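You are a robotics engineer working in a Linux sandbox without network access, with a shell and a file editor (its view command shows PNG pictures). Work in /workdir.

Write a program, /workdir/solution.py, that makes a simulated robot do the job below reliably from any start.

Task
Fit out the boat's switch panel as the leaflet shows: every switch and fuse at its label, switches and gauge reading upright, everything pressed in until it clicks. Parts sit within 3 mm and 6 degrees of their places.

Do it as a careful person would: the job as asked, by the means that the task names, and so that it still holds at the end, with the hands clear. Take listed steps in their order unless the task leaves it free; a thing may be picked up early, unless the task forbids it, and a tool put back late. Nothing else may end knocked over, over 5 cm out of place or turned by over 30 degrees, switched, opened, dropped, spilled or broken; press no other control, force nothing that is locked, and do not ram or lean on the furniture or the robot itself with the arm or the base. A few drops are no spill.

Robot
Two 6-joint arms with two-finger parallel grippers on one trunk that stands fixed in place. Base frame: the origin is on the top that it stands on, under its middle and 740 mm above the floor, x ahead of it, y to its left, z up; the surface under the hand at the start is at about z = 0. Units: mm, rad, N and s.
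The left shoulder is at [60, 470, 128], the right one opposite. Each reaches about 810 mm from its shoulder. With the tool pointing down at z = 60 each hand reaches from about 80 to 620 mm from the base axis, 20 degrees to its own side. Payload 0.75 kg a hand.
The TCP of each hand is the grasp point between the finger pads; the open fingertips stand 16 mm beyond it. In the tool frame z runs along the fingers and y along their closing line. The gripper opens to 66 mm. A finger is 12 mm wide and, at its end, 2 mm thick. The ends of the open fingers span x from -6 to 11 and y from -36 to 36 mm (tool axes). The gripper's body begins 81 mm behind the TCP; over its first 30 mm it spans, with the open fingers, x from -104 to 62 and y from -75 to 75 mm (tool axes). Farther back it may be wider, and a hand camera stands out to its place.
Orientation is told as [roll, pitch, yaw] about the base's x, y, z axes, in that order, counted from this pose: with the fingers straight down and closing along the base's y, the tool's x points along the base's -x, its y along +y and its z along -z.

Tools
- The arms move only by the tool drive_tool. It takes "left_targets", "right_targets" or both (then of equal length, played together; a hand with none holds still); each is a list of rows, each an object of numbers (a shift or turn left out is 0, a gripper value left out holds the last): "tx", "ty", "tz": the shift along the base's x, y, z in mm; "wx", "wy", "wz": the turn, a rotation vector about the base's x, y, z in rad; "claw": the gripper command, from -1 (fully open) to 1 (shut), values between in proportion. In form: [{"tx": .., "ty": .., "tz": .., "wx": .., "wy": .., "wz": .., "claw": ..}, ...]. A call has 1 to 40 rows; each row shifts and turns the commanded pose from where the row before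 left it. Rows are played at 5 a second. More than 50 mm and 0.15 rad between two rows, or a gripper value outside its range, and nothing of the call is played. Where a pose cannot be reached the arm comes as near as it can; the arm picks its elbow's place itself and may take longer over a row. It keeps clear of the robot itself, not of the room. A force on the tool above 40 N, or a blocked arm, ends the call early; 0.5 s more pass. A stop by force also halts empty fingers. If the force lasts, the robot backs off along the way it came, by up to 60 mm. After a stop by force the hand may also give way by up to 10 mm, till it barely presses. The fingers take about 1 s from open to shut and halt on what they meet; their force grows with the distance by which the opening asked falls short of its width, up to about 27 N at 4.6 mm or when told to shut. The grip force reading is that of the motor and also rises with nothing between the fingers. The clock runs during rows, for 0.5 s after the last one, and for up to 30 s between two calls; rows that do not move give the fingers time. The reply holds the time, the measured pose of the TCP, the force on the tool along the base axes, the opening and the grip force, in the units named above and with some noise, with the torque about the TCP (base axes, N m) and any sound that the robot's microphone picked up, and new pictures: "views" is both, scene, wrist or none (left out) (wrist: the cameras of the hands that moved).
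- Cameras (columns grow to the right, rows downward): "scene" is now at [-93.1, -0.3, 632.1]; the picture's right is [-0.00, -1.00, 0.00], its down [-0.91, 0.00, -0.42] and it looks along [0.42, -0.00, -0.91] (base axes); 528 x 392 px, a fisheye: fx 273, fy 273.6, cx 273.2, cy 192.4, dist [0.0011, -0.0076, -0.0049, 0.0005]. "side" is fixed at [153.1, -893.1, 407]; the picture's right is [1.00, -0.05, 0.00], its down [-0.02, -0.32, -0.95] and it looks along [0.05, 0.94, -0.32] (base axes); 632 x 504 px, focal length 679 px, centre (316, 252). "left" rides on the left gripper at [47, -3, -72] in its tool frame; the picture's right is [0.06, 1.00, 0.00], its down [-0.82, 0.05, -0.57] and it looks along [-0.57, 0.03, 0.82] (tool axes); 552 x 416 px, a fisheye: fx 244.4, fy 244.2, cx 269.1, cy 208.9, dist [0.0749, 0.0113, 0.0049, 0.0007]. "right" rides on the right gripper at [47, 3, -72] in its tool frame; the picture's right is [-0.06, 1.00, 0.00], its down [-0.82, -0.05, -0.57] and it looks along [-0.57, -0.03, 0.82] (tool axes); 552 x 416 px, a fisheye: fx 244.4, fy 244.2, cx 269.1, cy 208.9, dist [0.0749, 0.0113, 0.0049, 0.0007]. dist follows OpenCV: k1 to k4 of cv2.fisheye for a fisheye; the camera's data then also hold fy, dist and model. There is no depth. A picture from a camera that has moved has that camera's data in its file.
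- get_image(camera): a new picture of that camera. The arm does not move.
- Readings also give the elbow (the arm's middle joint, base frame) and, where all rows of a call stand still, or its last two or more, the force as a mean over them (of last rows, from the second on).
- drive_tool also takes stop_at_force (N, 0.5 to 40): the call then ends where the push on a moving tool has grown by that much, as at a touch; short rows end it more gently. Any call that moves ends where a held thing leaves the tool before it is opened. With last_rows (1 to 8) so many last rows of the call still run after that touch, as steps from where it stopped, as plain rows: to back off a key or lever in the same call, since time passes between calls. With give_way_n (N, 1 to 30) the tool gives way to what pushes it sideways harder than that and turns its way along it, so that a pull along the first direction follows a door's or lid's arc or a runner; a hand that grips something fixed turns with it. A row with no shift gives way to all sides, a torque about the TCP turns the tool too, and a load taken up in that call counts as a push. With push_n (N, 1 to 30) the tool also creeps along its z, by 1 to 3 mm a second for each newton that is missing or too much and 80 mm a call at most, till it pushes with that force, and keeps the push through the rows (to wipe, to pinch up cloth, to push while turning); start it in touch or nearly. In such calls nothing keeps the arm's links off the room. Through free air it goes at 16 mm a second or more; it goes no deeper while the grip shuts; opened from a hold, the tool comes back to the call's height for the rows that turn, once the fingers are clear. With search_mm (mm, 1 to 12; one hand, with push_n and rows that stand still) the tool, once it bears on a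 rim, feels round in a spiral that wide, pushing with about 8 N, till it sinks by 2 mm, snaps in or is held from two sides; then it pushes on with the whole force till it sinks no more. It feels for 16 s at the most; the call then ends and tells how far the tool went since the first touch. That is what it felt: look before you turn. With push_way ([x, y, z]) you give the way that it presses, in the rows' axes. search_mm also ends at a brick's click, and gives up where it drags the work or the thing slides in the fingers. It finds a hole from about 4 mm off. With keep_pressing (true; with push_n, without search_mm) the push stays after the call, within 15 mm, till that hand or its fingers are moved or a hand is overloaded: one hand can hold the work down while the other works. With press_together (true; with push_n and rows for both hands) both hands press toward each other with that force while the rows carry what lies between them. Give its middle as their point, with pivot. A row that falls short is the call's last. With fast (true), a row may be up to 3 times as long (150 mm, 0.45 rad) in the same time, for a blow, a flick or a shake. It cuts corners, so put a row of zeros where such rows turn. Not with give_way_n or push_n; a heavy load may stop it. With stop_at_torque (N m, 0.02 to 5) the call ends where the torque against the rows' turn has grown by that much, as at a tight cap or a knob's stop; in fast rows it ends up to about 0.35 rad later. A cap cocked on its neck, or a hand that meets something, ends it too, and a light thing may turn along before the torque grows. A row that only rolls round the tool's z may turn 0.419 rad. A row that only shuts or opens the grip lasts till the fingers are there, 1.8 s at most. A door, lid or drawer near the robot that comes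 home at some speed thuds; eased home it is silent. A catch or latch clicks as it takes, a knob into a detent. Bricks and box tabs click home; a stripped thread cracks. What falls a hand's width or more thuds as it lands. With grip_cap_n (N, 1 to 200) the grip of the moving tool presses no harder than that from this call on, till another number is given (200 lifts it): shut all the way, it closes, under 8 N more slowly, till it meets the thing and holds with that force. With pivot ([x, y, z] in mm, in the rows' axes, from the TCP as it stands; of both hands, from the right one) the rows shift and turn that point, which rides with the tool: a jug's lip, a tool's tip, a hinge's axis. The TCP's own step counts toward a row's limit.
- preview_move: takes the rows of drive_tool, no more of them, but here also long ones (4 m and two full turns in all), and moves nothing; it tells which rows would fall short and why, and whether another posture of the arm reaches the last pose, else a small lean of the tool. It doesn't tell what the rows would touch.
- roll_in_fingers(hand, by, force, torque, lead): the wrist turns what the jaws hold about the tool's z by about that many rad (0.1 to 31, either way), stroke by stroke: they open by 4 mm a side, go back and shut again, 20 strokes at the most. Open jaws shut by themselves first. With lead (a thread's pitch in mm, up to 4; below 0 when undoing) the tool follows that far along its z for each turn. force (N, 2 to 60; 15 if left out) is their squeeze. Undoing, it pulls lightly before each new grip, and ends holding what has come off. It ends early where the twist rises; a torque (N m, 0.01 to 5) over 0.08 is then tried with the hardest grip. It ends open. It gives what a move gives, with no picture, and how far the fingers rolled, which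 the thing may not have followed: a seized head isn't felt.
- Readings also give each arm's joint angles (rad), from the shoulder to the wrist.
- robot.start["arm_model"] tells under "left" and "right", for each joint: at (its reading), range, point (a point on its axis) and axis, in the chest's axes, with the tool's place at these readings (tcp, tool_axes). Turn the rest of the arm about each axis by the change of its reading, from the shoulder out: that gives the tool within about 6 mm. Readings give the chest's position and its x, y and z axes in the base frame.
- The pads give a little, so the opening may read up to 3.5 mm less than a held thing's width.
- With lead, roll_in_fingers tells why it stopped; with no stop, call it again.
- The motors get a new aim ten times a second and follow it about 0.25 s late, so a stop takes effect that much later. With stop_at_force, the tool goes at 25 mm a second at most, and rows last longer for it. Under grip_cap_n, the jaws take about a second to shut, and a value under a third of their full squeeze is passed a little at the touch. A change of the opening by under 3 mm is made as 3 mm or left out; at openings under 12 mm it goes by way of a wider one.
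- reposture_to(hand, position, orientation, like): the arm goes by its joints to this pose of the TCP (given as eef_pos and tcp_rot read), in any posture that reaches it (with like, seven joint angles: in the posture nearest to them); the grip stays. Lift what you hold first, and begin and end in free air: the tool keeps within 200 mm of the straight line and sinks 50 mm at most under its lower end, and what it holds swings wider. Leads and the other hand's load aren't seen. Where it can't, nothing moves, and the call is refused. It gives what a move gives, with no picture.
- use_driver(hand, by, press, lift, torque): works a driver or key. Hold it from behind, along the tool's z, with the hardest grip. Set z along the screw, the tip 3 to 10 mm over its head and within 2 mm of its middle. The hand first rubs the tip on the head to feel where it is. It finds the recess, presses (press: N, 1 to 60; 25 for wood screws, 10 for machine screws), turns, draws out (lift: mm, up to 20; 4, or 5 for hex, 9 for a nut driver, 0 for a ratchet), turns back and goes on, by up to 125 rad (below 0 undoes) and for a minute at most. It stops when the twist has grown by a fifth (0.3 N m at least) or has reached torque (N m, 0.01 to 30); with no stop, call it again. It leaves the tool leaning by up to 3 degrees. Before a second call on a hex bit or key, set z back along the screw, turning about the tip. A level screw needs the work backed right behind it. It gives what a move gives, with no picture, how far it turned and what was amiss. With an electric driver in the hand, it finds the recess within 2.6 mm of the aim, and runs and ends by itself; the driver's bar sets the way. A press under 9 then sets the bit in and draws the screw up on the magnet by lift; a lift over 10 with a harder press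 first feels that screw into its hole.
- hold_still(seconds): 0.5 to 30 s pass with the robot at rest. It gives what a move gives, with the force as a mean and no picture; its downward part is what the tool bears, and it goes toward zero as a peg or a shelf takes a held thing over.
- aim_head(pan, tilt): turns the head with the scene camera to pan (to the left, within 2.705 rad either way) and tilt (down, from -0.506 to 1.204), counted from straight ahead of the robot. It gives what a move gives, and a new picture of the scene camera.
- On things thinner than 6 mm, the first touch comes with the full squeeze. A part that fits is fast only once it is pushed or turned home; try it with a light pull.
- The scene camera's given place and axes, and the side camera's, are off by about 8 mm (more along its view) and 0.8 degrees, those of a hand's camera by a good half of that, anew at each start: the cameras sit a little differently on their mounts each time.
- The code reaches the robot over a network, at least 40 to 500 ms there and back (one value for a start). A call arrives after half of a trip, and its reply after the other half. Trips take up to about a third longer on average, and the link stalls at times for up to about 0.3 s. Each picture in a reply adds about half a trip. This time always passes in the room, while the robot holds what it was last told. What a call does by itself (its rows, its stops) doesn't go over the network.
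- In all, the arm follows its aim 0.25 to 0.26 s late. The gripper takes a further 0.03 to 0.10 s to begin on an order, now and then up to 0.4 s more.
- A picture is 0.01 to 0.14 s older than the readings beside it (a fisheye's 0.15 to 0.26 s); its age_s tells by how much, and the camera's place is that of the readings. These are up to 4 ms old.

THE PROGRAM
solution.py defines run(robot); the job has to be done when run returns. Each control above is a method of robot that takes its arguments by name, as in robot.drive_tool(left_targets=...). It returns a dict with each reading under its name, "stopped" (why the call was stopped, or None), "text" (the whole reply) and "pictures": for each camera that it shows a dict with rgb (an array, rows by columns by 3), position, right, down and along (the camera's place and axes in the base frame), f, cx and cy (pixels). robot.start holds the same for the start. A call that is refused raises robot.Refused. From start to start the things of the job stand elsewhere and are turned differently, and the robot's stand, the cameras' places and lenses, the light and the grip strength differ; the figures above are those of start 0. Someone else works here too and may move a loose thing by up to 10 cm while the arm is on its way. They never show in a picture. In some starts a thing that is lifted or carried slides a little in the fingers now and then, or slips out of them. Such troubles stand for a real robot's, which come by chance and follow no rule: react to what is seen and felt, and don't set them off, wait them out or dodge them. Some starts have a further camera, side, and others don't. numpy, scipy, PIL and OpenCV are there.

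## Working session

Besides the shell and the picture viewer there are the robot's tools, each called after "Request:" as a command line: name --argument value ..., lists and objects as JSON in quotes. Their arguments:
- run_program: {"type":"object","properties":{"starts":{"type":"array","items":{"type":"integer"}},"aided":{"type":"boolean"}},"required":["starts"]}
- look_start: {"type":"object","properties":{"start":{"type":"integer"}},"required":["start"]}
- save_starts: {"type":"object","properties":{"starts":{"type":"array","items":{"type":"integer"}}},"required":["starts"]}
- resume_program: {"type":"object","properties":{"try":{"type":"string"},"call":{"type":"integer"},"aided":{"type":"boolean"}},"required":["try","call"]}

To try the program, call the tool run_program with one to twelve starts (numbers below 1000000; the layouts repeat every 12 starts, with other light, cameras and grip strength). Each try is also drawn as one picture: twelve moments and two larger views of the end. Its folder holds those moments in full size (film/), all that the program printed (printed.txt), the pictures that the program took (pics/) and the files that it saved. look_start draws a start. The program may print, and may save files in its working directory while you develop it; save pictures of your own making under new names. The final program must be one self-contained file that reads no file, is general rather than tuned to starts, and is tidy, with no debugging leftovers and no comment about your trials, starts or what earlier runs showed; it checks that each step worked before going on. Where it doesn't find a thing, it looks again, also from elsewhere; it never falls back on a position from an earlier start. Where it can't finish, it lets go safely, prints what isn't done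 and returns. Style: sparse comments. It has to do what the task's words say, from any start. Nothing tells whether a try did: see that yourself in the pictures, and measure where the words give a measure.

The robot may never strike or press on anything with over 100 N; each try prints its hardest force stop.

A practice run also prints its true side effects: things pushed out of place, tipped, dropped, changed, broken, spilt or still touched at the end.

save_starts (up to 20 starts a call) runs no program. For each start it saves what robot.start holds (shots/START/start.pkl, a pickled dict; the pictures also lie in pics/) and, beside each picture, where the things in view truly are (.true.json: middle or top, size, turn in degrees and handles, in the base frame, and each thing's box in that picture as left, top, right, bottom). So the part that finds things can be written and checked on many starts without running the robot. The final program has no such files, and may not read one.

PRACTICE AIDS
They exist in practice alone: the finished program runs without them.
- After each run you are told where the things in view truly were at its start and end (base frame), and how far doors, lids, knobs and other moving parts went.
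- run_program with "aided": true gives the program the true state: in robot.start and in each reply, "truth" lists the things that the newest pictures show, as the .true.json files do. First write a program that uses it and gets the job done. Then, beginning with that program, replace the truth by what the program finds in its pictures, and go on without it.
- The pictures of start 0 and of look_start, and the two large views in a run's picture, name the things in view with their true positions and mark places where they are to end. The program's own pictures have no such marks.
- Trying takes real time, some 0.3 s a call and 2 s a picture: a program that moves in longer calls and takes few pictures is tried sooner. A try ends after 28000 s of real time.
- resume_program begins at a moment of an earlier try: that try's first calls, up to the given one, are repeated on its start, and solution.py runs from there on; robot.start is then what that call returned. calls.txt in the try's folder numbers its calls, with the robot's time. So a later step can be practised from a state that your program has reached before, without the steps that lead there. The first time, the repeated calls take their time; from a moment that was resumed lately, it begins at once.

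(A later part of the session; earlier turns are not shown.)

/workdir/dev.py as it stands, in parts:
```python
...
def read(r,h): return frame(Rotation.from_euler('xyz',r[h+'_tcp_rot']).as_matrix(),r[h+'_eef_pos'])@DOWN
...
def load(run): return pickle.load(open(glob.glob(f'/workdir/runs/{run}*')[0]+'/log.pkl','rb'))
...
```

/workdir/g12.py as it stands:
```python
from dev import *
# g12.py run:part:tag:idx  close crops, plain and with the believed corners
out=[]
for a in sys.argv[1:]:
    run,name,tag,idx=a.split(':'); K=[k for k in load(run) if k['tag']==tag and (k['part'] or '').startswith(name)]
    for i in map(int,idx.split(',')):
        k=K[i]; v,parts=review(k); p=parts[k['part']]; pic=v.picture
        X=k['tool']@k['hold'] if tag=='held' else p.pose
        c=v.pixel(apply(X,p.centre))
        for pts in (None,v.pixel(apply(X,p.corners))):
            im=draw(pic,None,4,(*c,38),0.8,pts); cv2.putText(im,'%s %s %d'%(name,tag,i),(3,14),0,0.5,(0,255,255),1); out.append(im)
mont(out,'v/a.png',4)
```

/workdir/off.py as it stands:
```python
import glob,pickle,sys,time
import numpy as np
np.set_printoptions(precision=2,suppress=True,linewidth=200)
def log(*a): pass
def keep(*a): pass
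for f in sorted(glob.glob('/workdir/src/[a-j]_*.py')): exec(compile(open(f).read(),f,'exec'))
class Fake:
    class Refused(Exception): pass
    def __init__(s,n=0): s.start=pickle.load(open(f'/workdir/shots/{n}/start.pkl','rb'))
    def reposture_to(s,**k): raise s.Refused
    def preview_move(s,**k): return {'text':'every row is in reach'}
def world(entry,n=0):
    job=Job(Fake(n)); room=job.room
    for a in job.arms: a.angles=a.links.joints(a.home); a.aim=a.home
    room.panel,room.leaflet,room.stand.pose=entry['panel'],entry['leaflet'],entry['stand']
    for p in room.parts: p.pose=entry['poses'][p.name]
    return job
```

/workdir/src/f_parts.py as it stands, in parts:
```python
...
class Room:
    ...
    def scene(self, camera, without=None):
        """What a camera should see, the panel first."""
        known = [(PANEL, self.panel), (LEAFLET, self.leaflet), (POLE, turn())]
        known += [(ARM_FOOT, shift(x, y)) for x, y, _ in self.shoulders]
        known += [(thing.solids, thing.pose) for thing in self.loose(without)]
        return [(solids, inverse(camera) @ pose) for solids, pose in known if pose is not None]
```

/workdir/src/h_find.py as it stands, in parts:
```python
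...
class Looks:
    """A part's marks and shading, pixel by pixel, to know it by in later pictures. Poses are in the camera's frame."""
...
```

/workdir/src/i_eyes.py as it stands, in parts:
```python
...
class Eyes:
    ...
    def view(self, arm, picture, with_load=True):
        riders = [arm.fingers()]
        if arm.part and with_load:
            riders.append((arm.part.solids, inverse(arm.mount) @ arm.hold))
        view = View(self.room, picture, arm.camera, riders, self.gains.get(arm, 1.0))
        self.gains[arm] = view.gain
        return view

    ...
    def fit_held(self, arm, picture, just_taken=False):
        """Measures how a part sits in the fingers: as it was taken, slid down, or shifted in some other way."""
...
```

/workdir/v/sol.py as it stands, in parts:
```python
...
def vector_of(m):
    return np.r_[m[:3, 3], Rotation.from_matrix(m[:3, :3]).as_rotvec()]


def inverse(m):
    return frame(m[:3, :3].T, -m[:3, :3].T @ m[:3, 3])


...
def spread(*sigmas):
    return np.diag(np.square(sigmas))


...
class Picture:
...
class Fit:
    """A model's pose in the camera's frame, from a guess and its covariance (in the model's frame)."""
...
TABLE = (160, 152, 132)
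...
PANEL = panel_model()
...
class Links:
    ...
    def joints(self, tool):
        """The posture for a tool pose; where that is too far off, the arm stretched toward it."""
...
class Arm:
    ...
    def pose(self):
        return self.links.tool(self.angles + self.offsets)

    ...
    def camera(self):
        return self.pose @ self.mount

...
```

```bash
cd /workdir && cat src/h_find.py; cat src/c_models.py
```

```text
# ---------------------------------------------------------------- finding things

def evidence(real, ground, colour):
    """From -1 where a colour is not the one sought to 1 where it is; 0 where the background has that colour."""
    vivid, dark = np.linalg.norm(tint(colour)) > 0.2, max(colour) < 70

    def features(rgb):
        rgb = np.maximum(rgb, 0.75 * min(colour) * dark)
        return tint(rgb) + (0.15 if vivid else 0.6) * np.log(rgb + 30).mean(-1, keepdims=True)

    got, signs = features(real) - features(ground), []
    for sheen in (0, 0.045) if vivid else (0,):
        way = features((np.power(colour, 2.2) + sheen * 255 ** 2.2) ** (1 / 2.2)) - features(ground)
        size = np.linalg.norm(way, axis=-1) + 1e-3
        share = np.clip(np.sum(got * way, -1) / size ** 2, 0, 1.5)
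        off = np.linalg.norm(got - share[..., None] * way, axis=-1) / (0.06 + 0.25 * size * np.maximum(share, 0.5))
        match = np.clip((share - 0.15) / 0.55, 0, 1) * np.exp(-off ** 2 / 2)
        signs.append((2 * match - 1) * np.clip(size / 0.25 - 1 if dark else size / 0.1 - 0.7, 0, 1))
    return np.max(signs, 0) * (np.linalg.norm(tint(ground) - tint(colour), axis=-1) > 0.12 if vivid else 1)


def best_of(scored):
    return max(scored, key=lambda each: each[0])


def grid(xs, ys):
    return np.stack(np.meshgrid(xs, ys), -1)


class View:
    """A picture, its camera's true pose and what rides with the camera. Colours are balanced by the table's."""

    def __init__(self, room, picture, camera, riders=(), gain=1.0):
        self.room, self.picture, self.camera, self.riders = room, picture, camera, list(riders)
        self.up, self.gain = camera[2, :3], gain
        pixels = grid(*(np.arange(10, size - 10, 10) for size in picture.size))
        rays = picture.rays(pixels).reshape(-1, 3)
        x, y, _ = self.meet(rays, 0).T
        bare = (render(self.scene(), rays, self.up, TABLE)[2] < 0) & picture.shows(pixels).ravel()
        bare &= (rays @ self.up < -0.3) & (np.abs(x - 200) < 250) & (np.abs(y) < 400)
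        if bare.sum() > 80:
            colours = picture.rgb[pixels[..., 1], pixels[..., 0]].reshape(-1, 3)[bare].astype(float)
            low, high = np.percentile(colours.sum(1), (45, 85))
            self.gain = TABLE / np.median(colours[(colours.sum(1) >= low) & (colours.sum(1) <= high)], 0)
        picture.image = (picture.rgb * self.gain).astype(np.float32)

    def scene(self, without=None):
        return self.room.scene(self.camera, without) + self.riders

    def meet(self, rays, height):
        rays = rays @ self.camera[:3, :3].T
        return self.camera[:3, 3] + rays * ((height - self.camera[2, 3]) / np.minimum(rays[..., 2:], -1e-3))

    def pixel(self, point):
        return self.picture.project(apply(inverse(self.camera), point))

    def candidates(self, thing, colour):
        """Rays toward the likeliest blots of one of the thing's colours."""
        points = np.dstack([grid(np.arange(-100, 560, 2.0), np.arange(-460, 460, 2.0)), np.full((460, 330), 20.0)])
        pixels = self.pixel(points)
        shown = self.picture.shows(pixels)
        seen = apply(inverse(self.camera), points[shown])
        depth, ground, owner = render(self.scene(thing), unit(seen), self.up, TABLE)
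        free = (owner <= 0) | (depth > np.linalg.norm(seen, axis=1))
        blots = np.zeros(shown.shape, np.float32)
        blots[shown] = free * np.maximum(0, evidence(self.picture.sample(pixels)[shown], ground, colour))
        width = np.sqrt(thing.size[0] * thing.size[1]) / 6
        blots = blur(blots, width) - blur(blots, 2.5 * width)
        peaks = np.argwhere((blots == cv2.dilate(blots, np.ones((9, 9)))) & (blots > max(0.04, 0.2 * blots.max())))
        peaks = sorted(map(tuple, peaks), key=lambda peak: -blots[peak])
        return [unit(apply(inverse(self.camera), points[peak])) for peak in peaks]

    def guesses(self, thing, ray, rests):
        """The best pose along a ray for each way of resting, with its rough score."""
        for rest, floor in itertools.product(rests, (0, 14, PLATE_Z)):
            slotted = isinstance(thing, Fuse) and rest is thing.rests[0]
            height = floor - 7 * slotted + apply(rest, thing.centre)[2]
            middle = self.meet(ray, height)
            if floor not in (self.room.floor(middle, thing, margin) for margin in (0, 8)) or slotted and floor != 14:
                continue
            patch, best = Patch(self, thing, middle), (-np.inf,)
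            if slotted:
                yaws = [yaw_of(self.room.stand.pose) + PI / 2]
            elif abs(rest[2, 2]) < 0.9:
                yaws = np.arange(0, 2 * PI, PI / 10)
            else:
                yaws = [0] if thing.round else np.arange(0, PI, PI / 16)
            for yaw in yaws:
                pose = flat(*middle[:2], yaw, floor - 7 * slotted) @ rest
                score, towards = patch.slide(pose)
                if score > best[0]:
                    best = score, shift(*self.meet(towards, height) - middle) @ pose
            yield best

    def fit(self, thing, pose, doubt=3.0):
        """Fits the edges of a resting thing."""
        middle = apply(pose, thing.centre)
        spin = 1e-4 if thing.round and abs(pose[2, 2]) > 0.99 else 0.1
        height, rock = 0.4, 0.005 + 0.04 * (abs(pose[2, 2]) < 0.99)
        if middle[2] > PLATE_Z + 2:
            height, rock = (0.6, 0.05) if self.room.in_seat(thing, pose) else (3, 0.15)
        into = adjoint(inverse(pose) @ shift(*middle))
        covariance = into @ spread(doubt, doubt, height, rock, rock, spin) @ into.T
        distance = np.linalg.norm(middle - self.camera[:3, 3])
        reach = int(np.clip(2.2 * doubt * self.picture.focal[0] / distance, 3, 14))
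        return Fit(self.picture, thing.solids, inverse(self.camera) @ pose, covariance, self.scene(thing), self.up,
                   TABLE, (reach, reach // 4 + 2, 3))

    def refine(self, thing, pose):
        """How well a thing explains the picture once its edges are fitted, and its pose."""
        fit = self.fit(thing, pose)
        pose, by_edges = self.camera @ fit.pose, 0.6 if np.linalg.norm(fit.pose[:3, 3]) < 300 else 0.25
        return self.rate(thing, pose) * (1 - by_edges * max(0, 1 - fit.quality / 0.5)), pose

    def rate(self, thing, pose):
        return Patch(self, thing, apply(pose, thing.centre)).rate(pose)

    def shows(self, thing, pose):
        patch = Patch(self, thing, apply(pose, thing.centre))
        kinds, depth = patch.masks(pose)
        return np.sum((kinds < 3) & patch.shown & (depth < patch.depth + 0.5)) > 0.6 * np.sum(kinds < 3)

    def track(self, thing, pose):
        """Finds a thing again near a pose."""
        middle = apply(pose, thing.centre)
        patch, rough = Patch(self, thing, middle), []
        for yaw in [0] if thing.round and abs(pose[2, 2]) > 0.99 else (0, 0.12, -0.12, 0.25, -0.25):
            turned = flat(*middle[:2], yaw) @ shift(*-middle[:2]) @ pose
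            score, towards = patch.slide(turned)
            rough.append((score - 20 * abs(yaw), shift(*self.meet(towards, middle[2]) - middle) @ turned))
        return self.refine(thing, best_of(rough)[1])

    def find(self, thing, toppled=True):
        """Finds a thing anywhere in the picture: upright, else toppled, else showing only its dark body."""
        def trust(pose):
            refutals = sum(np.linalg.norm(apply(pose, thing.centre) - at) < 15 for at in thing.refuted)
            return (0.85 if self.riders else 0.3) ** refutals

        best, fallen = (0.0, None), thing.rests[1:] * toppled
        for rests, colour, odds, enough in ((thing.rests[:1], thing.colour, 1, 1), (fallen, thing.colour, 0.8, 0.62),
                                            (fallen * thing.dark_body, DARK, 0.75, 0.5)):
            if rests and best[0] < enough:
                rays = self.candidates(thing, colour)
                guesses = itertools.islice(filter(None, (list(self.guesses(thing, ray, rests)) for ray in rays)), 5)
                rough = [(self.rate(thing, pose) * trust(pose), pose) for _, pose in itertools.chain(*guesses)]
                rough.sort(key=lambda each: -each[0])
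                fine = [self.refine(thing, pose) for score, pose in rough[:3] if score > 0.1]
                best = best_of([best] + [(odds * trust(pose) * score, pose) for score, pose in fine])
        return best

    def upright(self, part, pose):
        """The pose turned about the part's axis as the marks on its top say, and how clear they are."""
        top = pose @ shift(z=part.size[2])
        if not part.marked or unit(self.camera[:3, 3] - top[:3, 3]) @ top[:3, 2] < 0.4:
            return 0.0, pose
        if part.round:
            args = self.picture, self.camera, dial_model(), (11.6, 11.6)
            score, seen = match_from_above(*args, top, 2.0, np.radians(np.arange(0, 360, 4)), 0.4)
            score, seen = match_from_above(*args, seen, 0.8, np.radians(np.arange(-4, 4.1, 0.5)), 0.2)
            return score, pose @ turn(z=yaw_of(inverse(top) @ seen))
        face = np.log(plan_view(self.picture, self.camera, top, (5, 14), 1.0)[0].clip(0) + 30)
        plain = np.median(face[[6, 7, 8, -7, -8, -9]], (0, 1))
        low, high = (np.percentile(np.linalg.norm(end - plain, axis=-1).mean(0), 20) for end in (face[:3], face[-3:]))
        return abs(high - low) / (high + low + 0.1), pose @ turn(z=PI * (low > high))

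    def blades(self, pose):
        """The same for a fuse that lies flat, by the side on which its two blades show."""
        poses = pose, pose @ shift(z=26) @ turn(y=PI)
        tips = shift(z=2.2) @ turn(x=PI / 2)
        faces = [plan_view(self.picture, self.camera, each @ tips, (9.4, 1.2), 1.175)[0] for each in poses]
        stripes = [np.linalg.norm((-1, 2, -2, 2, -1) @ np.log(face.clip(0) + 30).mean(0)[::4]) for face in faces]
        return np.ptp(stripes) / (sum(stripes) + 0.5), poses[np.argmax(stripes)]


class Patch:
    """The part of a picture around a thing, as evidence for its own colour and for its dark body."""

    def __init__(self, view, thing, middle):
        self.view, self.thing = view, thing
        distance = np.linalg.norm(middle - view.camera[:3, 3])
        self.step = thing.radius / 15 * view.picture.focal[0] / distance
        pixels = view.pixel(middle) + self.step * grid(*[np.arange(-27, 28)] * 2)
        self.rays, self.shown = view.picture.rays(pixels), view.picture.shows(pixels)
        depth, ground, _ = render(view.scene(thing), self.rays.reshape(-1, 3), view.up, TABLE)
        self.depth, real = depth.reshape(self.shown.shape), view.picture.sample(pixels)
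        free = self.shown & (self.depth > distance - thing.radius)
        ground = ground.reshape(real.shape)
        if free.any():
            gains = np.median((ground / (np.abs(real) + 1))[free], 0)
            real = real * np.clip(gains / gains.mean(), 0.93, 1.07) * np.clip(gains.mean(), 0.85, 1.6)
        self.signs = [(free * evidence(real, ground, colour)).astype(np.float32) for colour in (thing.colour, DARK)]
        self.kinds = np.array([0 if tuple(solid.colours[0]) == thing.colour else 1 if solid.colours[0].max() < 70 else 2
                               for solid in thing.solids] + [3])

    def masks(self, pose):
        seen = inverse(self.view.camera) @ pose
        solids = [([solid], seen) for solid in self.thing.solids]
        depth, colour, owner = render(solids, self.rays.reshape(-1, 3), self.view.up, TABLE)
        kinds = self.kinds[owner]
        if min(self.thing.colour) > 200:  # white in the shade tells nothing
            kinds[(kinds == 0) & (colour.min(1) < 170)] = 2
        return kinds.reshape(self.shown.shape), depth.reshape(self.shown.shape)

    def slide(self, pose):
        kinds = self.masks(pose)[0][9:-9, 9:-9]
        sums = sum(cv2.matchTemplate(sign, np.float32(kinds == k), cv2.TM_CCORR) for k, sign in enumerate(self.signs))
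        _, score, _, (x, y) = cv2.minMaxLoc(sums)
        return score, self.rays[y + 18, x + 18]

    def rate(self, pose):
        """About 1 where the thing's colours fill its outline and do not spill over it."""
        kinds, depth = self.masks(pose)
        visible = self.shown & (depth < self.depth + 0.5)
        away = cv2.distanceTransform((kinds == 3).astype(np.uint8), cv2.DIST_L2, 3) - 1 / self.step
        mostly_dark = max(0, 1 - 4 * np.sum(kinds == 0) / (np.sum(kinds == 1) + 1))
        score = area = 0
        for k, (weight, spill) in enumerate(((1, 1), (0.5 * self.thing.dark_body, mostly_dark))):
            around = np.maximum(self.signs[k], 0)[(away > 1) & (away < 6)]
            score += weight * (self.signs[k][visible & (kinds == k)].sum() - spill * around.sum())
            area += weight * max(np.sum(visible & (kinds == k)), 0.4 * np.sum(kinds == k))
        return score / max(area, 1)


class Looks:
    """A part's marks and shading, pixel by pixel, to know it by in later pictures. Poses are in the camera's frame."""

    def __init__(self, view, part, pose):
        rays = view.picture.rays(view.picture.project(apply(pose, part.centre)) + grid(*[np.arange(-75, 76)] * 2))
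        depth, _, owner = render([(part.solids, pose), *view.riders], rays.reshape(-1, 3), view.up, TABLE)
        self.mask = cv2.erode(np.float32(owner == 0).reshape(rays.shape[:2]), np.ones((4, 4)))
        self.points = apply(inverse(pose), rays * np.minimum(depth, 300).reshape(*rays.shape[:2], 1))
        self.first = self.marks(view.picture, pose)

    def marks(self, picture, pose):
        grey = self.mask * np.log(picture.sample(picture.project(apply(pose, self.points))).clip(0).mean(2) + 30)
        fine, coarse = (blur(grey, sigma) / (blur(self.mask, sigma) + 1e-6) for sigma in (1, 4))
        return unit((np.tanh((fine - coarse) / 0.08) * self.mask).ravel())

    def likeness(self, picture, pose):
        return self.marks(picture, pose) @ self.first


def find_leaflet(view):
    """The leaning board's pose, by the pattern of its pictures."""
    template = blur(top_view(PRINT, (230, 170), 5.0).mean(2), 1.5)[::3, ::3].ravel()
    points = apply(LEANING, np.c_[grid(np.arange(-230, 231, 15), np.arange(-19, 322, 15)).reshape(-1, 2), 0 * template])
    grey = blur(np.log(view.picture.image.mean(2) + 30), 3)

    def best(places):
        scores = []
        for chunk in np.array_split(np.array(places), 1 + len(places) // 500):
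            pixels = view.pixel(np.array([apply(flat(*place), points) for place in chunk]))
            shown = view.picture.shows(pixels)
            values = cv2.remap(grey, *np.moveaxis(pixels, -1, 0).astype(np.float32), cv2.INTER_LINEAR)
            shown &= values > np.log(100)
            count = shown.sum(1, keepdims=True) + 1e-6
            a, b = (shown * (v - np.sum(v * shown, 1, keepdims=True) / count) for v in (values, template))
            sizes = np.sum(a * a + 1e-3, 1) * np.sum(b * b, 1) + 1e-6
            scores.append(np.sum(a * b, 1) * np.sqrt(shown.mean(1) / sizes))
        return np.concatenate(scores).max(), places[np.concatenate(scores).argmax()]

    facing = yaw_of(view.room.panel)
    places = [(*apply(view.room.panel, (x, y, 0))[:2], facing + yaw)
              for x in range(-300, 301, 20) for y in range(80, 461, 20) for yaw in np.arange(-0.6, 0.61, 0.15)]
    score, place = best(places)
    nudges = itertools.product(range(-15, 16, 5), range(-15, 16, 5), np.arange(-0.1, 0.11, 0.025))
    score, place = best([np.add(place, nudge) for nudge in nudges])
    return score, flat(*place)

# ---------------------------------------------------------------- the things, measured in mm

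TABLE = (160, 152, 132)
BLACK = (38, 38, 39)
DARK = (46, 46, 46)
WOOD = (144, 117, 84)
PLATE_Z = 48.0
COLUMNS = -113.0 + 42.0 * np.arange(5)
SWITCHES = {"red": (160, 54, 52), "white": (208, 210, 206), "blue": (50, 80, 145), "green": (56, 122, 70),
            "yellow": (185, 154, 43)}
FUSES = {"orange": (178, 113, 42), "purple": (102, 64, 136), "red": (155, 50, 45), "yellow": (180, 155, 38),
         "blue": (55, 105, 170)}
DIAL, SOCKET, RUBBER = (218, 219, 216), (55, 55, 56), (126, 40, 36)
LABELS = {"orange": (166, 111, 37), "purple": (98, 64, 133), "red": (158, 51, 49), "yellow": (171, 148, 33),
          "blue": (59, 112, 178)}


def panel_model():
    """Origin in the middle of the plate's face, x along its writing."""
    solids, holes = [], [disc(29.2, -3, 0, (62, 64, 66), (107, y)) for y in (29, -29)]
    for x, colour in zip(COLUMNS, LABELS.values()):
        holes.append(box(22, 38.2, -4, 1, BLACK, (x, 10), weight=0))
        solids.append(box(29.1, 49.1, 0, 1.45, (44, 44, 45), (x, 10), side=(35, 35, 35),
                          holes=[box(22, 38.2, -3.1, 1.45, (40, 40, 40), (x, 10))]))
        solids.append(box(27.1, 13.1, 0, 10.1, (43, 43, 43), (x, -32), side=(32, 32, 32),
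                          holes=[box(20.4, 6.6, 7, 10.1, (32, 32, 32), (x, -32)),
                                 box(16.3, 2.6, 1, 7, (8, 8, 8), (x, -32))]))
        solids.append(box(30.05, 13.15, -0.02, 0.02, colour, (x, -49.5), corner=2))
    solids.append(box(292, 119.6, -3, 0, (73, 77, 82), side=(85, 88, 92), holes=holes))
    solids += [box(15, 120, 6 - PLATE_Z, -3, (140, 112, 78), (x, 0), side=(110, 85, 55), weight=0) for x in (-141, 141)]
    solids.append(box(290, 112, -PLATE_Z, 6.1 - PLATE_Z, (72, 60, 43), weight=0))
    solids.append(box(320, 128, -PLATE_Z, 6 - PLATE_Z, (124, 106, 77), side=(130, 108, 75), weight=0))
    return solids


def finger_model(opening):
    solids = []
    for side in (1, -1):
        def put(points):
            return (np.array(points, float) + (0, opening / 2, 0)) * (1, side, 1)

        ring = circle(20, 0, (17, -52), 10)[:, [0, 2, 1]]
        solids += [Solid(put([[9.05, -0.18, 16], [-1.55, -0.18, 16], [-1.55, -0.08, 16], [9.05, -0.08, 16]]),
                         put([[22, 7.24, -56], [-27.7, 7.24, -56], [-27.7, 35.6, -56], [22, 35.6, -56]]), BLACK),
                   Solid(put(ring + (0, 6.5, 0)), put(ring + (0, 32, 0)), BLACK, weight=0),
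                   Solid(put(oblong(46, 22, -56, (-3, 18))), put(oblong(46, 22, -95, (-3, 18))), BLACK, weight=0)]
    return solids


def rounded(x, y, z0, z1, corner, bevel, colour):
    low, high = oblong(x, y, z1 - bevel, corner=corner), oblong(x - 2 * bevel, y - 2 * bevel, z1, corner=corner - bevel)
    return [box(x, y, z0, z1 - bevel, colour, corner=corner), Solid(low, high, colour)]


def lettering(x, y, z, colour, at=(0, 0)):
    return box(x, y, z - 0.02, z + 0.02, np.add(colour, 8), at, weight=0)


def switch_model(colour):
    return [box(20, 35.6, 0, 22.3, DARK), box(23.9, 43.9, 22.3, 24, DARK, corner=1),
            *rounded(22.2, 39, 24.6, 35.4, 2.8, 2.4, colour), lettering(18, 8, 35.4, colour),
            lettering(12, 6, 35.4, colour, (0, 12.6)), lettering(12, 6, 35.4, colour, (0, -12.6))]


def fuse_model(colour):
    blades = [box(5.2, 0.8, 0, 7, (130, 128, 124), (x, 0), weight=0) for x in (-4.7, 4.7)]
    return [*rounded(19.2, 5.2, 7, 19, 1.4, 0.9, colour), lettering(7.5, 5.2, 19, colour), *blades]


def gauge_model():
    return [disc(28.1, 0, 24, DARK), disc(35.7, 24, 33.9, (125, 128, 135), side=(160, 155, 145), weight=0),
            disc(30.1, 33.9, 34, DIAL, n=48)]


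def dial_model():
    """The gauge's face with its hub, needle, ticks and word."""
    marks = [disc(3, 34, 34.1, (50, 50, 50), (0, -1.6)), box(13.6, 3, 34, 34.1, (135, 135, 135), (0, -8.2))]
    for k in range(9):
        inner = 0 if k == 8 else 10.3 if k % 2 else 9
        place = flat(0, -1.6, np.radians(30 + 15 * k))
        bar = (apply(place, oblong(12.8 - inner, 0.8, z, (6.4 + inner / 2, 0))) for z in (34, 34.1))
        marks.append(Solid(*bar, (150, 75, 70) if k > 5 else (70, 70, 70)))
    return gauge_model() + marks


def outlet_model():
    return [disc(28.3, 0, 30, SOCKET), disc(35.9, 30, 38.7, SOCKET, holes=[disc(21.8, 10, 38.7, (22, 22, 22))])]


def cap_model(colour):
    return [disc(19.3, 0, 7.8, colour), disc(29.9, 7.8, 10, colour), disc(13.3, 10, 22.2, colour)]


PANEL = panel_model()
POLE = [disc(92, 0, 50, (115, 118, 122), n=16), disc(72, 50, 90, (55, 58, 66), n=8),
        Solid(circle(46, 90, (-8, 0), 12), circle(44, 560, (-152, 0), 12), (62, 65, 80))]
ARM_FOOT = [disc(215, 0, 22, BLACK, n=12), disc(125, 22, 150, BLACK, n=12), box(130, 110, 0, 60, BLACK, (-135, 0))]
LEANING = turn(x=1.1)
LEAFLET = [Solid(*(apply(LEANING, oblong(430, 312, z, (0, 152))) for z in (-2, 0)), (190, 187, 180))]
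PRINT = [box(420, 302, -1, 0, (190, 187, 180)), box(275, 16, 0, 1, (120, 120, 120), (-58, 137))]
PRINT += [box(116, 48, 0, 1, (grey,) * 3, (x, y)) for x, y, grey in (
    (-134, 57, 70), (-2, 41, 125), (130, 47, 125), (-135, -89, 125), (-2, -75, 70), (133, -80, 60))]


def top_view(solids, half, step):
    x, y = np.meshgrid(np.arange(-half[0], half[0] + 1e-6, step / 2), np.arange(-half[1], half[1] + 1e-6, step / 2))
    above = shift(z=5000) @ turn(x=PI)
    rays = unit(apply(inverse(above), np.c_[x.ravel(), y.ravel(), 0 * x.ravel()]))
    colours = render([(solids, inverse(above))], rays, np.array([0, 0, -1.0]), TABLE)[1]
    return blur(colours.reshape(*x.shape, 3).astype(np.float32), 1.2)[::2, ::2]


def plan_view(picture, camera, plane, half, step, hidden=()):
    """The picture as it falls on the xy plane of a frame, and where that is valid."""
    x, y = np.meshgrid(np.arange(-half[0], half[0] + 1e-6, step), np.arange(-half[1], half[1] + 1e-6, step))
    points = apply(inverse(camera) @ plane, np.stack([x, y, 0 * x], -1))
    pixels = picture.project(points)
    valid = picture.shows(pixels)
    if hidden:
        valid[valid] = render(hidden, unit(points[valid]), np.zeros(3), TABLE)[2] < 0
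    return picture.sample(pixels), valid


def match_from_above(picture, camera, solids, half, around, reach, yaws, step, hidden=()):
    """Score and pose of the best match of a model's top view within reach of a pose."""
    def features(image):
        grey = image.mean(2, keepdims=True)
        return np.concatenate([grey, 2.5 * (image - grey)], 2).astype(np.float32)

    template, best = features(top_view(solids, half, step)), (-1.0, around)
    reach = step * np.ceil(reach / step)
    for yaw in yaws:
        plane = around @ turn(z=yaw)
        view, valid = plan_view(picture, camera, plane, np.add(half, reach), step, hidden)
        if valid.sum() < 50:
            continue
        view[~valid] = np.median(view[valid], 0)
        _, score, _, at = cv2.minMaxLoc(cv2.matchTemplate(features(view), template, cv2.TM_CCOEFF_NORMED))
        if score > best[0]:
            best = score, plane @ shift(at[0] * step - reach, at[1] * step - reach)
    return best


def match_panel(picture, camera, around, reach, degrees, step, hidden=()):
    return match_from_above(picture, camera, PANEL, (156, 66), around, reach, np.radians(degrees), step, hidden)


def find_panel(picture):
    rough = match_panel(picture, picture.pose, shift(200, 0, PLATE_Z), 330, np.arange(0, 360, 5), 3.0)[1]
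    return match_panel(picture, picture.pose, rough, 12, np.arange(-4, 4.1), 1.5)
```

```bash
cd /workdir && cat src/b_vision.py; python3 g12.py 050:gauge:held:0,1
```

```text
# ---------------------------------------------------------------- pictures and solid models

class Picture:
    def __init__(self, data):
        self.rgb = np.ascontiguousarray(data["rgb"])
        self.image = self.rgb.astype(np.float32)
        axes = np.array([data["right"], data["down"], data["along"]]).T
        self.pose = frame(Rotation.from_matrix(axes).as_matrix(), data["position"])
        self.focal = np.array([data["f"], data.get("fy", data["f"])])
        self.centre = np.array([data["cx"], data["cy"]])
        self.size = np.array(self.rgb.shape[1::-1])
        self.angles = np.linspace(0, 1.45, 2000)
        if data.get("model") == "fisheye":
            self.radii = self.angles * np.polyval([*data["dist"][::-1], 1], self.angles ** 2)
        else:
            self.radii = np.tan(self.angles)

    def project(self, p):
        r = np.hypot(p[..., 0], p[..., 1]) + 1e-9
        radius = np.interp(np.arctan2(r, p[..., 2]), self.angles, self.radii, right=9.0)
        return p[..., :2] * (radius / r)[..., None] * self.focal + self.centre

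    def rays(self, pixels):
        xy = (np.asarray(pixels, float) - self.centre) / self.focal
        r = np.hypot(xy[..., 0], xy[..., 1])[..., None] + 1e-9
        angle = np.interp(r, self.radii, self.angles)
        return np.concatenate([np.sin(angle) * xy / r, np.cos(angle)], -1)

    def shows(self, pixels, margin=4):
        within = np.all((pixels > margin) & (pixels < self.size - 1 - margin), -1)
        return within & (np.linalg.norm(pixels - self.size / 2, axis=-1) < 0.53 * self.size[0] - margin)

    def sample(self, pixels):
        p = pixels.astype(np.float32)
        return cv2.remap(self.image, p[..., 0], p[..., 1], cv2.INTER_CUBIC, borderMode=cv2.BORDER_REPLICATE)


class Solid:
    """A convex body between two outlines, less its holes. Only bodies with a weight are tracked."""

    def __init__(self, low, high, colour, side=None, holes=(), weight=1.0):
        n = len(low)
        self.corners = np.vstack([low, high])
        self.middle = self.corners.mean(0)
        self.radius = np.linalg.norm(self.corners - self.middle, axis=1).max()
        after = np.roll(np.arange(n), -1)
        normals = [np.cross(low[n // 3] - low[0], low[2 * n // 3] - low[0]),
                   np.cross(high[n // 3] - high[0], high[2 * n // 3] - high[0]),
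                   *np.cross(high[after] - low, high - low[after])]
        anchors = np.vstack([low[0], high[0], (low + high[after]) / 2])
        self.normals = unit(np.array(normals))
        self.normals *= np.sign(np.sum(self.normals * (anchors - self.middle), 1))[:, None]
        self.offsets = np.sum(self.normals * anchors, 1)
        self.colours = np.array([colour, colour] + [colour if side is None else side] * n, float)
        self.holes, self.weight = holes, weight
        i = np.arange(n)
        self.edges = np.vstack([np.c_[i, after, 0 * i, i + 2], np.c_[i + n, after + n, 0 * i + 1, i + 2],
                                np.c_[after, after + n, i + 2, after + 2]])
        self.smooth = np.sum(self.normals[self.edges[:, 2]] * self.normals[self.edges[:, 3]], 1) > 0.7

    def span(self, eye, rays):
        slope = rays @ self.normals.T
        t = (self.offsets - self.normals @ eye) / np.where(np.abs(slope) < 1e-9, 1e-9, slope)
        front, back = np.where(slope < -1e-9, t, -1e9), np.where(slope < -1e-9, 1e9, t)
        return front.max(1), back.min(1), front.argmax(1), back.argmin(1)

    def cast(self, eye, rays, up):
        near, far, face, _ = self.span(eye, rays)
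        colour, normal = self.colours[face], self.normals[face]
        for hole in self.holes:
            enter, leave, _, wall = hole.span(eye, rays)
            inside = (enter <= near + 1e-3) & (near < leave)
            near[inside], colour[inside] = leave[inside], hole.colours[wall[inside]]
            normal[inside] = -hole.normals[wall[inside]]
        near[(near >= far) | (near < 0)] = np.inf
        return near, colour * (0.62 + 0.38 * np.clip(normal @ up, -0.3, 1))[:, None]

    def outline(self, eye, spacing, hole=False):
        """Points on the edges that can show from the eye, and the edges' directions."""
        facing = (self.normals @ eye > self.offsets)[self.edges[:, 2:]]
        chosen = np.where(self.smooth, facing[:, 0] != facing[:, 1], hole | facing.any(1))
        a, b = self.corners[self.edges[chosen, 0]], self.corners[self.edges[chosen, 1]]
        length = np.linalg.norm(b - a, axis=1)
        at = np.arange(spacing / 2, length.sum(), spacing)
        k = np.searchsorted(np.cumsum(length), at)
        part = (at - (np.cumsum(length) - length)[k]) / length[k]
        return a[k] + part[:, None] * (b - a)[k], unit(b - a)[k]


def oblong(x, y, z, at=(0, 0), corner=0.0):
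    if corner:
        angles = (np.arange(4)[:, None] + np.linspace(0, 1, 4)).ravel() * PI / 2
        signs = np.repeat([[1, 1], [-1, 1], [-1, -1], [1, -1]], 4, 0)
        xy = signs * (x / 2 - corner, y / 2 - corner) + corner * np.c_[np.cos(angles), np.sin(angles)]
    else:
        xy = np.array([[1, 1], [-1, 1], [-1, -1], [1, -1]]) * (x / 2, y / 2)
    return np.c_[xy + at, np.full(len(xy), z)]


def circle(diameter, z, at=(0, 0), n=32):
    angles = np.arange(n) * 2 * PI / n
    radius = diameter / 2 * (1 + PI ** 2 / (3 * n * n))
    return np.c_[at[0] + radius * np.cos(angles), at[1] + radius * np.sin(angles), np.full(n, z)]


def box(x, y, z0, z1, colour, at=(0, 0), corner=0.0, **more):
    return Solid(oblong(x, y, z0, at, corner), oblong(x, y, z1, at, corner), colour, **more)


def disc(diameter, z0, z1, colour, at=(0, 0), n=32, **more):
    return Solid(circle(diameter, z0, at, n), circle(diameter, z1, at, n), colour, **more)


def render(scene, rays, up, ground):
    """Depth, colour and number of the model that each ray meets. Poses are in the camera's frame."""
    depth, owner = np.full(len(rays), np.inf), np.full(len(rays), -1)
    colour = np.tile(np.asarray(ground, float), (len(rays), 1))
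    for number, (solids, pose) in enumerate(scene):
        eye, local = inverse(pose)[:3, 3], rays @ pose[:3, :3]
        for solid in solids:
            to = solid.middle - eye
            reach = to @ to - solid.radius ** 2
            near = np.flatnonzero(local @ to > np.sqrt(reach)) if reach > 0 else np.arange(len(rays))
            if len(near):
                t, c = solid.cast(eye, local[near], up @ pose[:3, :3])
                first = t < depth[near]
                depth[near[first]], colour[near[first]], owner[near[first]] = t[first], c[first], number
    return depth, colour, owner


def blur(image, sigma):
    return cv2.GaussianBlur(image, (0, 0), sigma)


def tint(rgb):
    """What is left of a colour without its brightness."""
    logs = np.log(np.asarray(rgb, np.float32) + 30)
    return logs - logs.mean(-1, keepdims=True)


class Edges:
    """Compares the picture with the model's expected look across each of its visible edges."""

    def __init__(self, picture, solids, pose, others, up, ground, reach, spacing=7.0):
        eye, scene = inverse(pose)[:3, 3], [(solids, pose), *others]
        found = [(np.zeros((0, 3)), np.zeros((0, 3)), np.zeros(0))]
        for solid in solids:
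            for body in (solid, *solid.holes):
                if body.weight:
                    pixel = max(np.linalg.norm(body.middle - eye), 60) / picture.focal[0]
                    step = np.clip(body.radius / 9, 3.5 * pixel, spacing * pixel)
                    points, ways = body.outline(eye, step, body is not solid)
                    found.append((points, ways, np.full(len(points), body.weight)))
        points, ways, weight = (np.concatenate(x) for x in zip(*found))
        seen = apply(pose, points)
        keep = picture.shows(picture.project(seen), 6)
        keep[keep] = render(scene, unit(seen[keep]), up, ground)[0] > np.linalg.norm(seen[keep], axis=1) - 0.6
        points, ways, weight = points[keep], ways[keep], weight[keep]
        self.picture, self.points, self.weight = picture, points, weight
        if len(points) == 0:
            return
        pixels = picture.project(apply(pose, points))
        along = unit(picture.project(apply(pose, points + 0.1 * ways)) - pixels)
        across = along[:, ::-1] * (1, -1)

        def line(half):
            return pixels[:, None] + np.arange(-half + 0.25, half, 0.5)[:, None] * across[:, None]

        colours = render(scene, picture.rays(line(6)).reshape(-1, 3), up, ground)[1].reshape(len(points), -1, 3)
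        tints = tint(colours[:, 11:13])
        tinted = np.linalg.norm(tints[:, 1] - tints[:, 0], axis=1) > 0.27
        white = (colours[:, 11:13].min((1, 2)) > 90) & (np.ptp(unit(colours[:, 11:13]), axis=1).max(1) < 1e-4)
        shaded = ~tinted & (np.linalg.norm(tints, axis=2).min(1) > 0.35) | white  # these come and go with the light

        def features(rgb):
            hue = 130 * (tint(rgb) + 0.25 * np.log(rgb + 30).mean(2, keepdims=True))
            return np.where(tinted[:, None, None], hue, rgb)

        middle = np.linalg.norm(np.diff(features(colours[:, 11:13]), axis=1)[:, 0], axis=1) * ~shaded
        blurred = gaussian_filter1d(colours ** 2.2, 1.35, 1, mode="nearest") ** (1 / 2.2)  # lenses blur light
        model = np.diff(gaussian_filter1d(features(blurred), 1.2, 1, mode="nearest"), axis=1)[:, 4:-4]
        real = sum(picture.sample(line(reach + 4) + k * along[:, None]) for k in (-1.5, 0, 1.5)) / 3
        real = np.diff(gaussian_filter1d(features(np.maximum(real, 0)), 1.0, 1, mode="nearest"), axis=1)
        window = np.exp(-0.5 * (np.arange(-7, 8) / 3.6) ** 2)
        windows = np.lib.stride_tricks.sliding_window_view(real, 15, axis=1)
        overlap = np.einsum("nsck,nkc,k->ns", windows, model, window)
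        energy = convolve1d(np.sum(real ** 2, 2), window, axis=1)[:, 7:-7]
        expected = np.sum(model ** 2, 2) @ window
        score = overlap / np.sqrt((energy + 0.15 * expected[:, None] + 8) * (expected[:, None] + 1e-6))
        score *= np.minimum(1, 1.6 * np.sqrt((expected[:, None] + 8) / (energy + 8))) ** 0.5
        keep = middle > 18
        self.points, self.pixels, self.across = points[keep], pixels[keep], across[keep]
        self.weight = (weight * np.minimum(1, middle / 90))[keep]
        self.score, self.overlap, self.reach = score[keep], overlap[keep], reach

    def offsets(self, pose):
        return np.sum((self.picture.project(apply(pose, self.points)) - self.pixels) * self.across, 1)

    def match(self, pose, width):
        """For each edge point: how far off the nearest good match lies, and how good it is."""
        now, steps = self.offsets(pose), np.arange(-self.reach, self.reach + 0.25, 0.5)
        peak = np.zeros(self.score.shape, bool)
        peak[:, 1:-1] = (self.overlap[:, 1:-1] >= self.overlap[:, 2:]) & (self.overlap[:, 1:-1] > self.overlap[:, :-2])
        good = peak * np.clip((self.score - 0.4) / 0.4, 0, 1)
        k = np.clip((good / (1 + ((steps - now[:, None]) / width) ** 2)).argmax(1), 1, len(steps) - 2)
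        rows = np.arange(len(k))
        a, b, c = (self.overlap[rows, k + j] for j in (-1, 0, 1))
        return steps[k] + 0.25 * np.clip((c - a) / (2 * b - a - c + 1e-9), -1, 1) - now, good[rows, k]


class Fit:
    """A model's pose in the camera's frame, from a guess and its covariance (in the model's frame)."""

    def __init__(self, picture, solids, guess, covariance, others=(), up=None, ground=(165, 160, 140),
                 reaches=(8, 4, 3), start=None):
        up = guess[:3, 2] if up is None else up
        prior = np.linalg.inv(covariance)
        self.pose, self.quality, self.support = guess if start is None else start, 0.0, 0.0
        self.information = np.zeros((6, 6))
        for reach in reaches:
            edges = Edges(picture, solids, self.pose, others, up, ground, reach, 4.0 + reach * 0.6)
            if len(edges.points) < 5:
                self.quality = self.support = 0.0
                return
            base = edges.offsets(self.pose)
            slopes = np.array([(edges.offsets(self.pose @ pose_of(d)) - base) / d.sum()
                               for d in np.diag([0.05] * 3 + [0.001] * 3)]).T
            for width in np.geomspace(reach * 0.6, max(0.7, reach * 0.2), 5):
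                error, good = edges.match(self.pose, width)
                weight = edges.weight * good / (1 + (error / width) ** 2) ** 2
                self.information = (slopes.T * weight) @ slopes / max(width, 0.8) ** 2
                pull = (slopes.T * weight) @ error / max(width, 0.8) ** 2
                pull += prior @ vector_of(inverse(self.pose) @ guess)
                self.pose = self.pose @ pose_of(np.linalg.solve(self.information + prior, pull))
        error, good = edges.match(self.pose, 1.0)
        self.edges, self.error, self.weight = edges, error, weight  #D
        self.support = np.sum(edges.weight * good * (np.abs(error) < 1.2))
        self.quality = self.support / edges.weight.sum()
```

```bash
cd /workdir && export OMP_NUM_THREADS=1 && cat > o4.py <<'E'
exec(open('off.py').read())
import json
from PIL import Image
DEG=np.array([1,1,1,57.3,57.3,57.3])
def log(*a): print(*[('%.2f'%x if isinstance(x,float) else ' '.join(str(x).split())) for x in a])
K=pickle.load(open('runs/050_start513/log.pkl','rb'))
H=[k for k in K if k['tag']=='held' and k['part']=='gauge']
def pic(n):
    d=json.load(open(f'runs/048_start513/pics/{n}_left.json')); d['rgb']=np.array(Image.open(f'runs/048_start513/pics/{n}_left.png').convert('RGB')); return Picture(d)
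job=world(H[0],9); room=job.room; arm=job.arms[0]; part=room.parts[10]
for p in room.parts[:10]: p.seated=True
corr=inverse(Picture(H[1]['pic']).pose)@H[1]['tool']@H[1]['mount']
arm.mount=H[0]['mount']; arm.opening=34.4; arm.part=part
def at(p): arm.angles=arm.links.joints(p.pose@corr@inverse(arm.mount))
arm.hold=arm.settled=H[0]['hold']
p=Picture(H[0]['pic']); at(p); part.looks=Looks(job.eyes.view(arm,p,False),part,inverse(arm.mount)@arm.hold)
for n in (553,558,589,617,648,672,694):
    p=pic(n); at(p); print(n)
    job.eyes.fit_held(arm,p,n==553)
    print('   hold',vector_of(inverse(H[0]['hold'])@arm.hold)*DEG)
    part.pose=None
    fp=Fit(p,PANEL,inverse(arm.camera)@room.panel,spread(2,2,2,.01,.01,.01),job.eyes.view(arm,p).scene()[1:],None,TABLE,(6,3))
    print('   vs seat',round(fp.quality,2),vector_of(inverse(arm.camera@fp.pose@part.seat)@arm.pose@arm.hold)*DEG)
E
python3 o4.py
```

```text
553
hold firm q 0.33 like 0.89 merit 5.75 [-0.76 0.02 -0. 0.01 0.16 0.01]
hold loose q 0.48 like 0.49 merit 5.07 [ 0.58 0.02 -3.79 0.08 -0.52 0.15]
   hold [ 0.59 -0.34  0.01  0.07  0.14  0.49]
   vs seat 0.0 [170.88 -88.16 -23.56   0.31   0.66 -25.46]
558
hold firm q 0.26 like 0.90 merit 5.48 [-0.07 0.02 -0.04 0.03 -0.4 -0.01]
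hold loose q 0.48 like 0.65 merit 5.42 [ 1.16 -0.05 -3.38 0.18 -0.82 0.04]
   hold [ 0.84 -0.48  0.05 -0.15 -0.19  1.  ]
   vs seat 0.87 [ 2.96 -2.94 27.01 -2.6   5.94 -0.26]
589
hold firm q 0.28 like 0.31 merit 4.07 [-1.54 0.04 -0.1 0.01 -0.53 0.02]
hold LOOSE q 0.82 like 0.37 merit 5.04 [ 6.23 -0.02 -9.2 -0.05 -11.04 0.13]
   hold [ 0.22 -0.07  9.16 -5.74 -9.25  2.89]
   vs seat 0.89 [ 2.78 -1.96 34.65 -9.11 -4.28  2.98]
617
hold firm q 0.60 like 0.75 merit 5.72 [ 0.58 0.17 -0.29 0.06 0.5 0.15]
   hold [-0.36  0.44  9.45 -5.61 -8.75  3.74]
   vs seat 0.9 [ 3.82 -3.03 34.67 -7.88 -1.96  1.07]
648
hold firm q 0.47 like 0.51 merit 4.87 [-0.83 -0.21 0.24 -0.03 0.16 -0.18]
hold LOOSE q 0.87 like 0.58 merit 5.62 [-2.96 0.07 3.38 -0.15 -3.54 0.11]
   hold [  3.97  -2.15   5.77  -7.65 -12.24   4.26]
   vs seat 0.87 [ 1.05 -0.05 23.95 -2.84  3.9   0.72]
672
hold SLID 2.8 q 0.73 like 0.89 merit 6.21 [ 0. -0.03 -0.26 -0.02 0.51 -0.01]
   hold [  4.41  -2.44   3.36  -7.36 -11.82   4.26]
   vs seat 0.89 [ 1.   -0.9  26.87 -2.53  5.04 -0.24]
694
hold firm q 0.77 like 0.85 merit 6.19 [ 0.01 -0.01 -0.08 0. 0.89 -0.01]
   hold [  4.26  -2.34   3.15  -7.23 -11.46   4.77]
   vs seat 0.9 [ 0.28 -0.82 28.28 -2.76  4.46 -0.99]
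```

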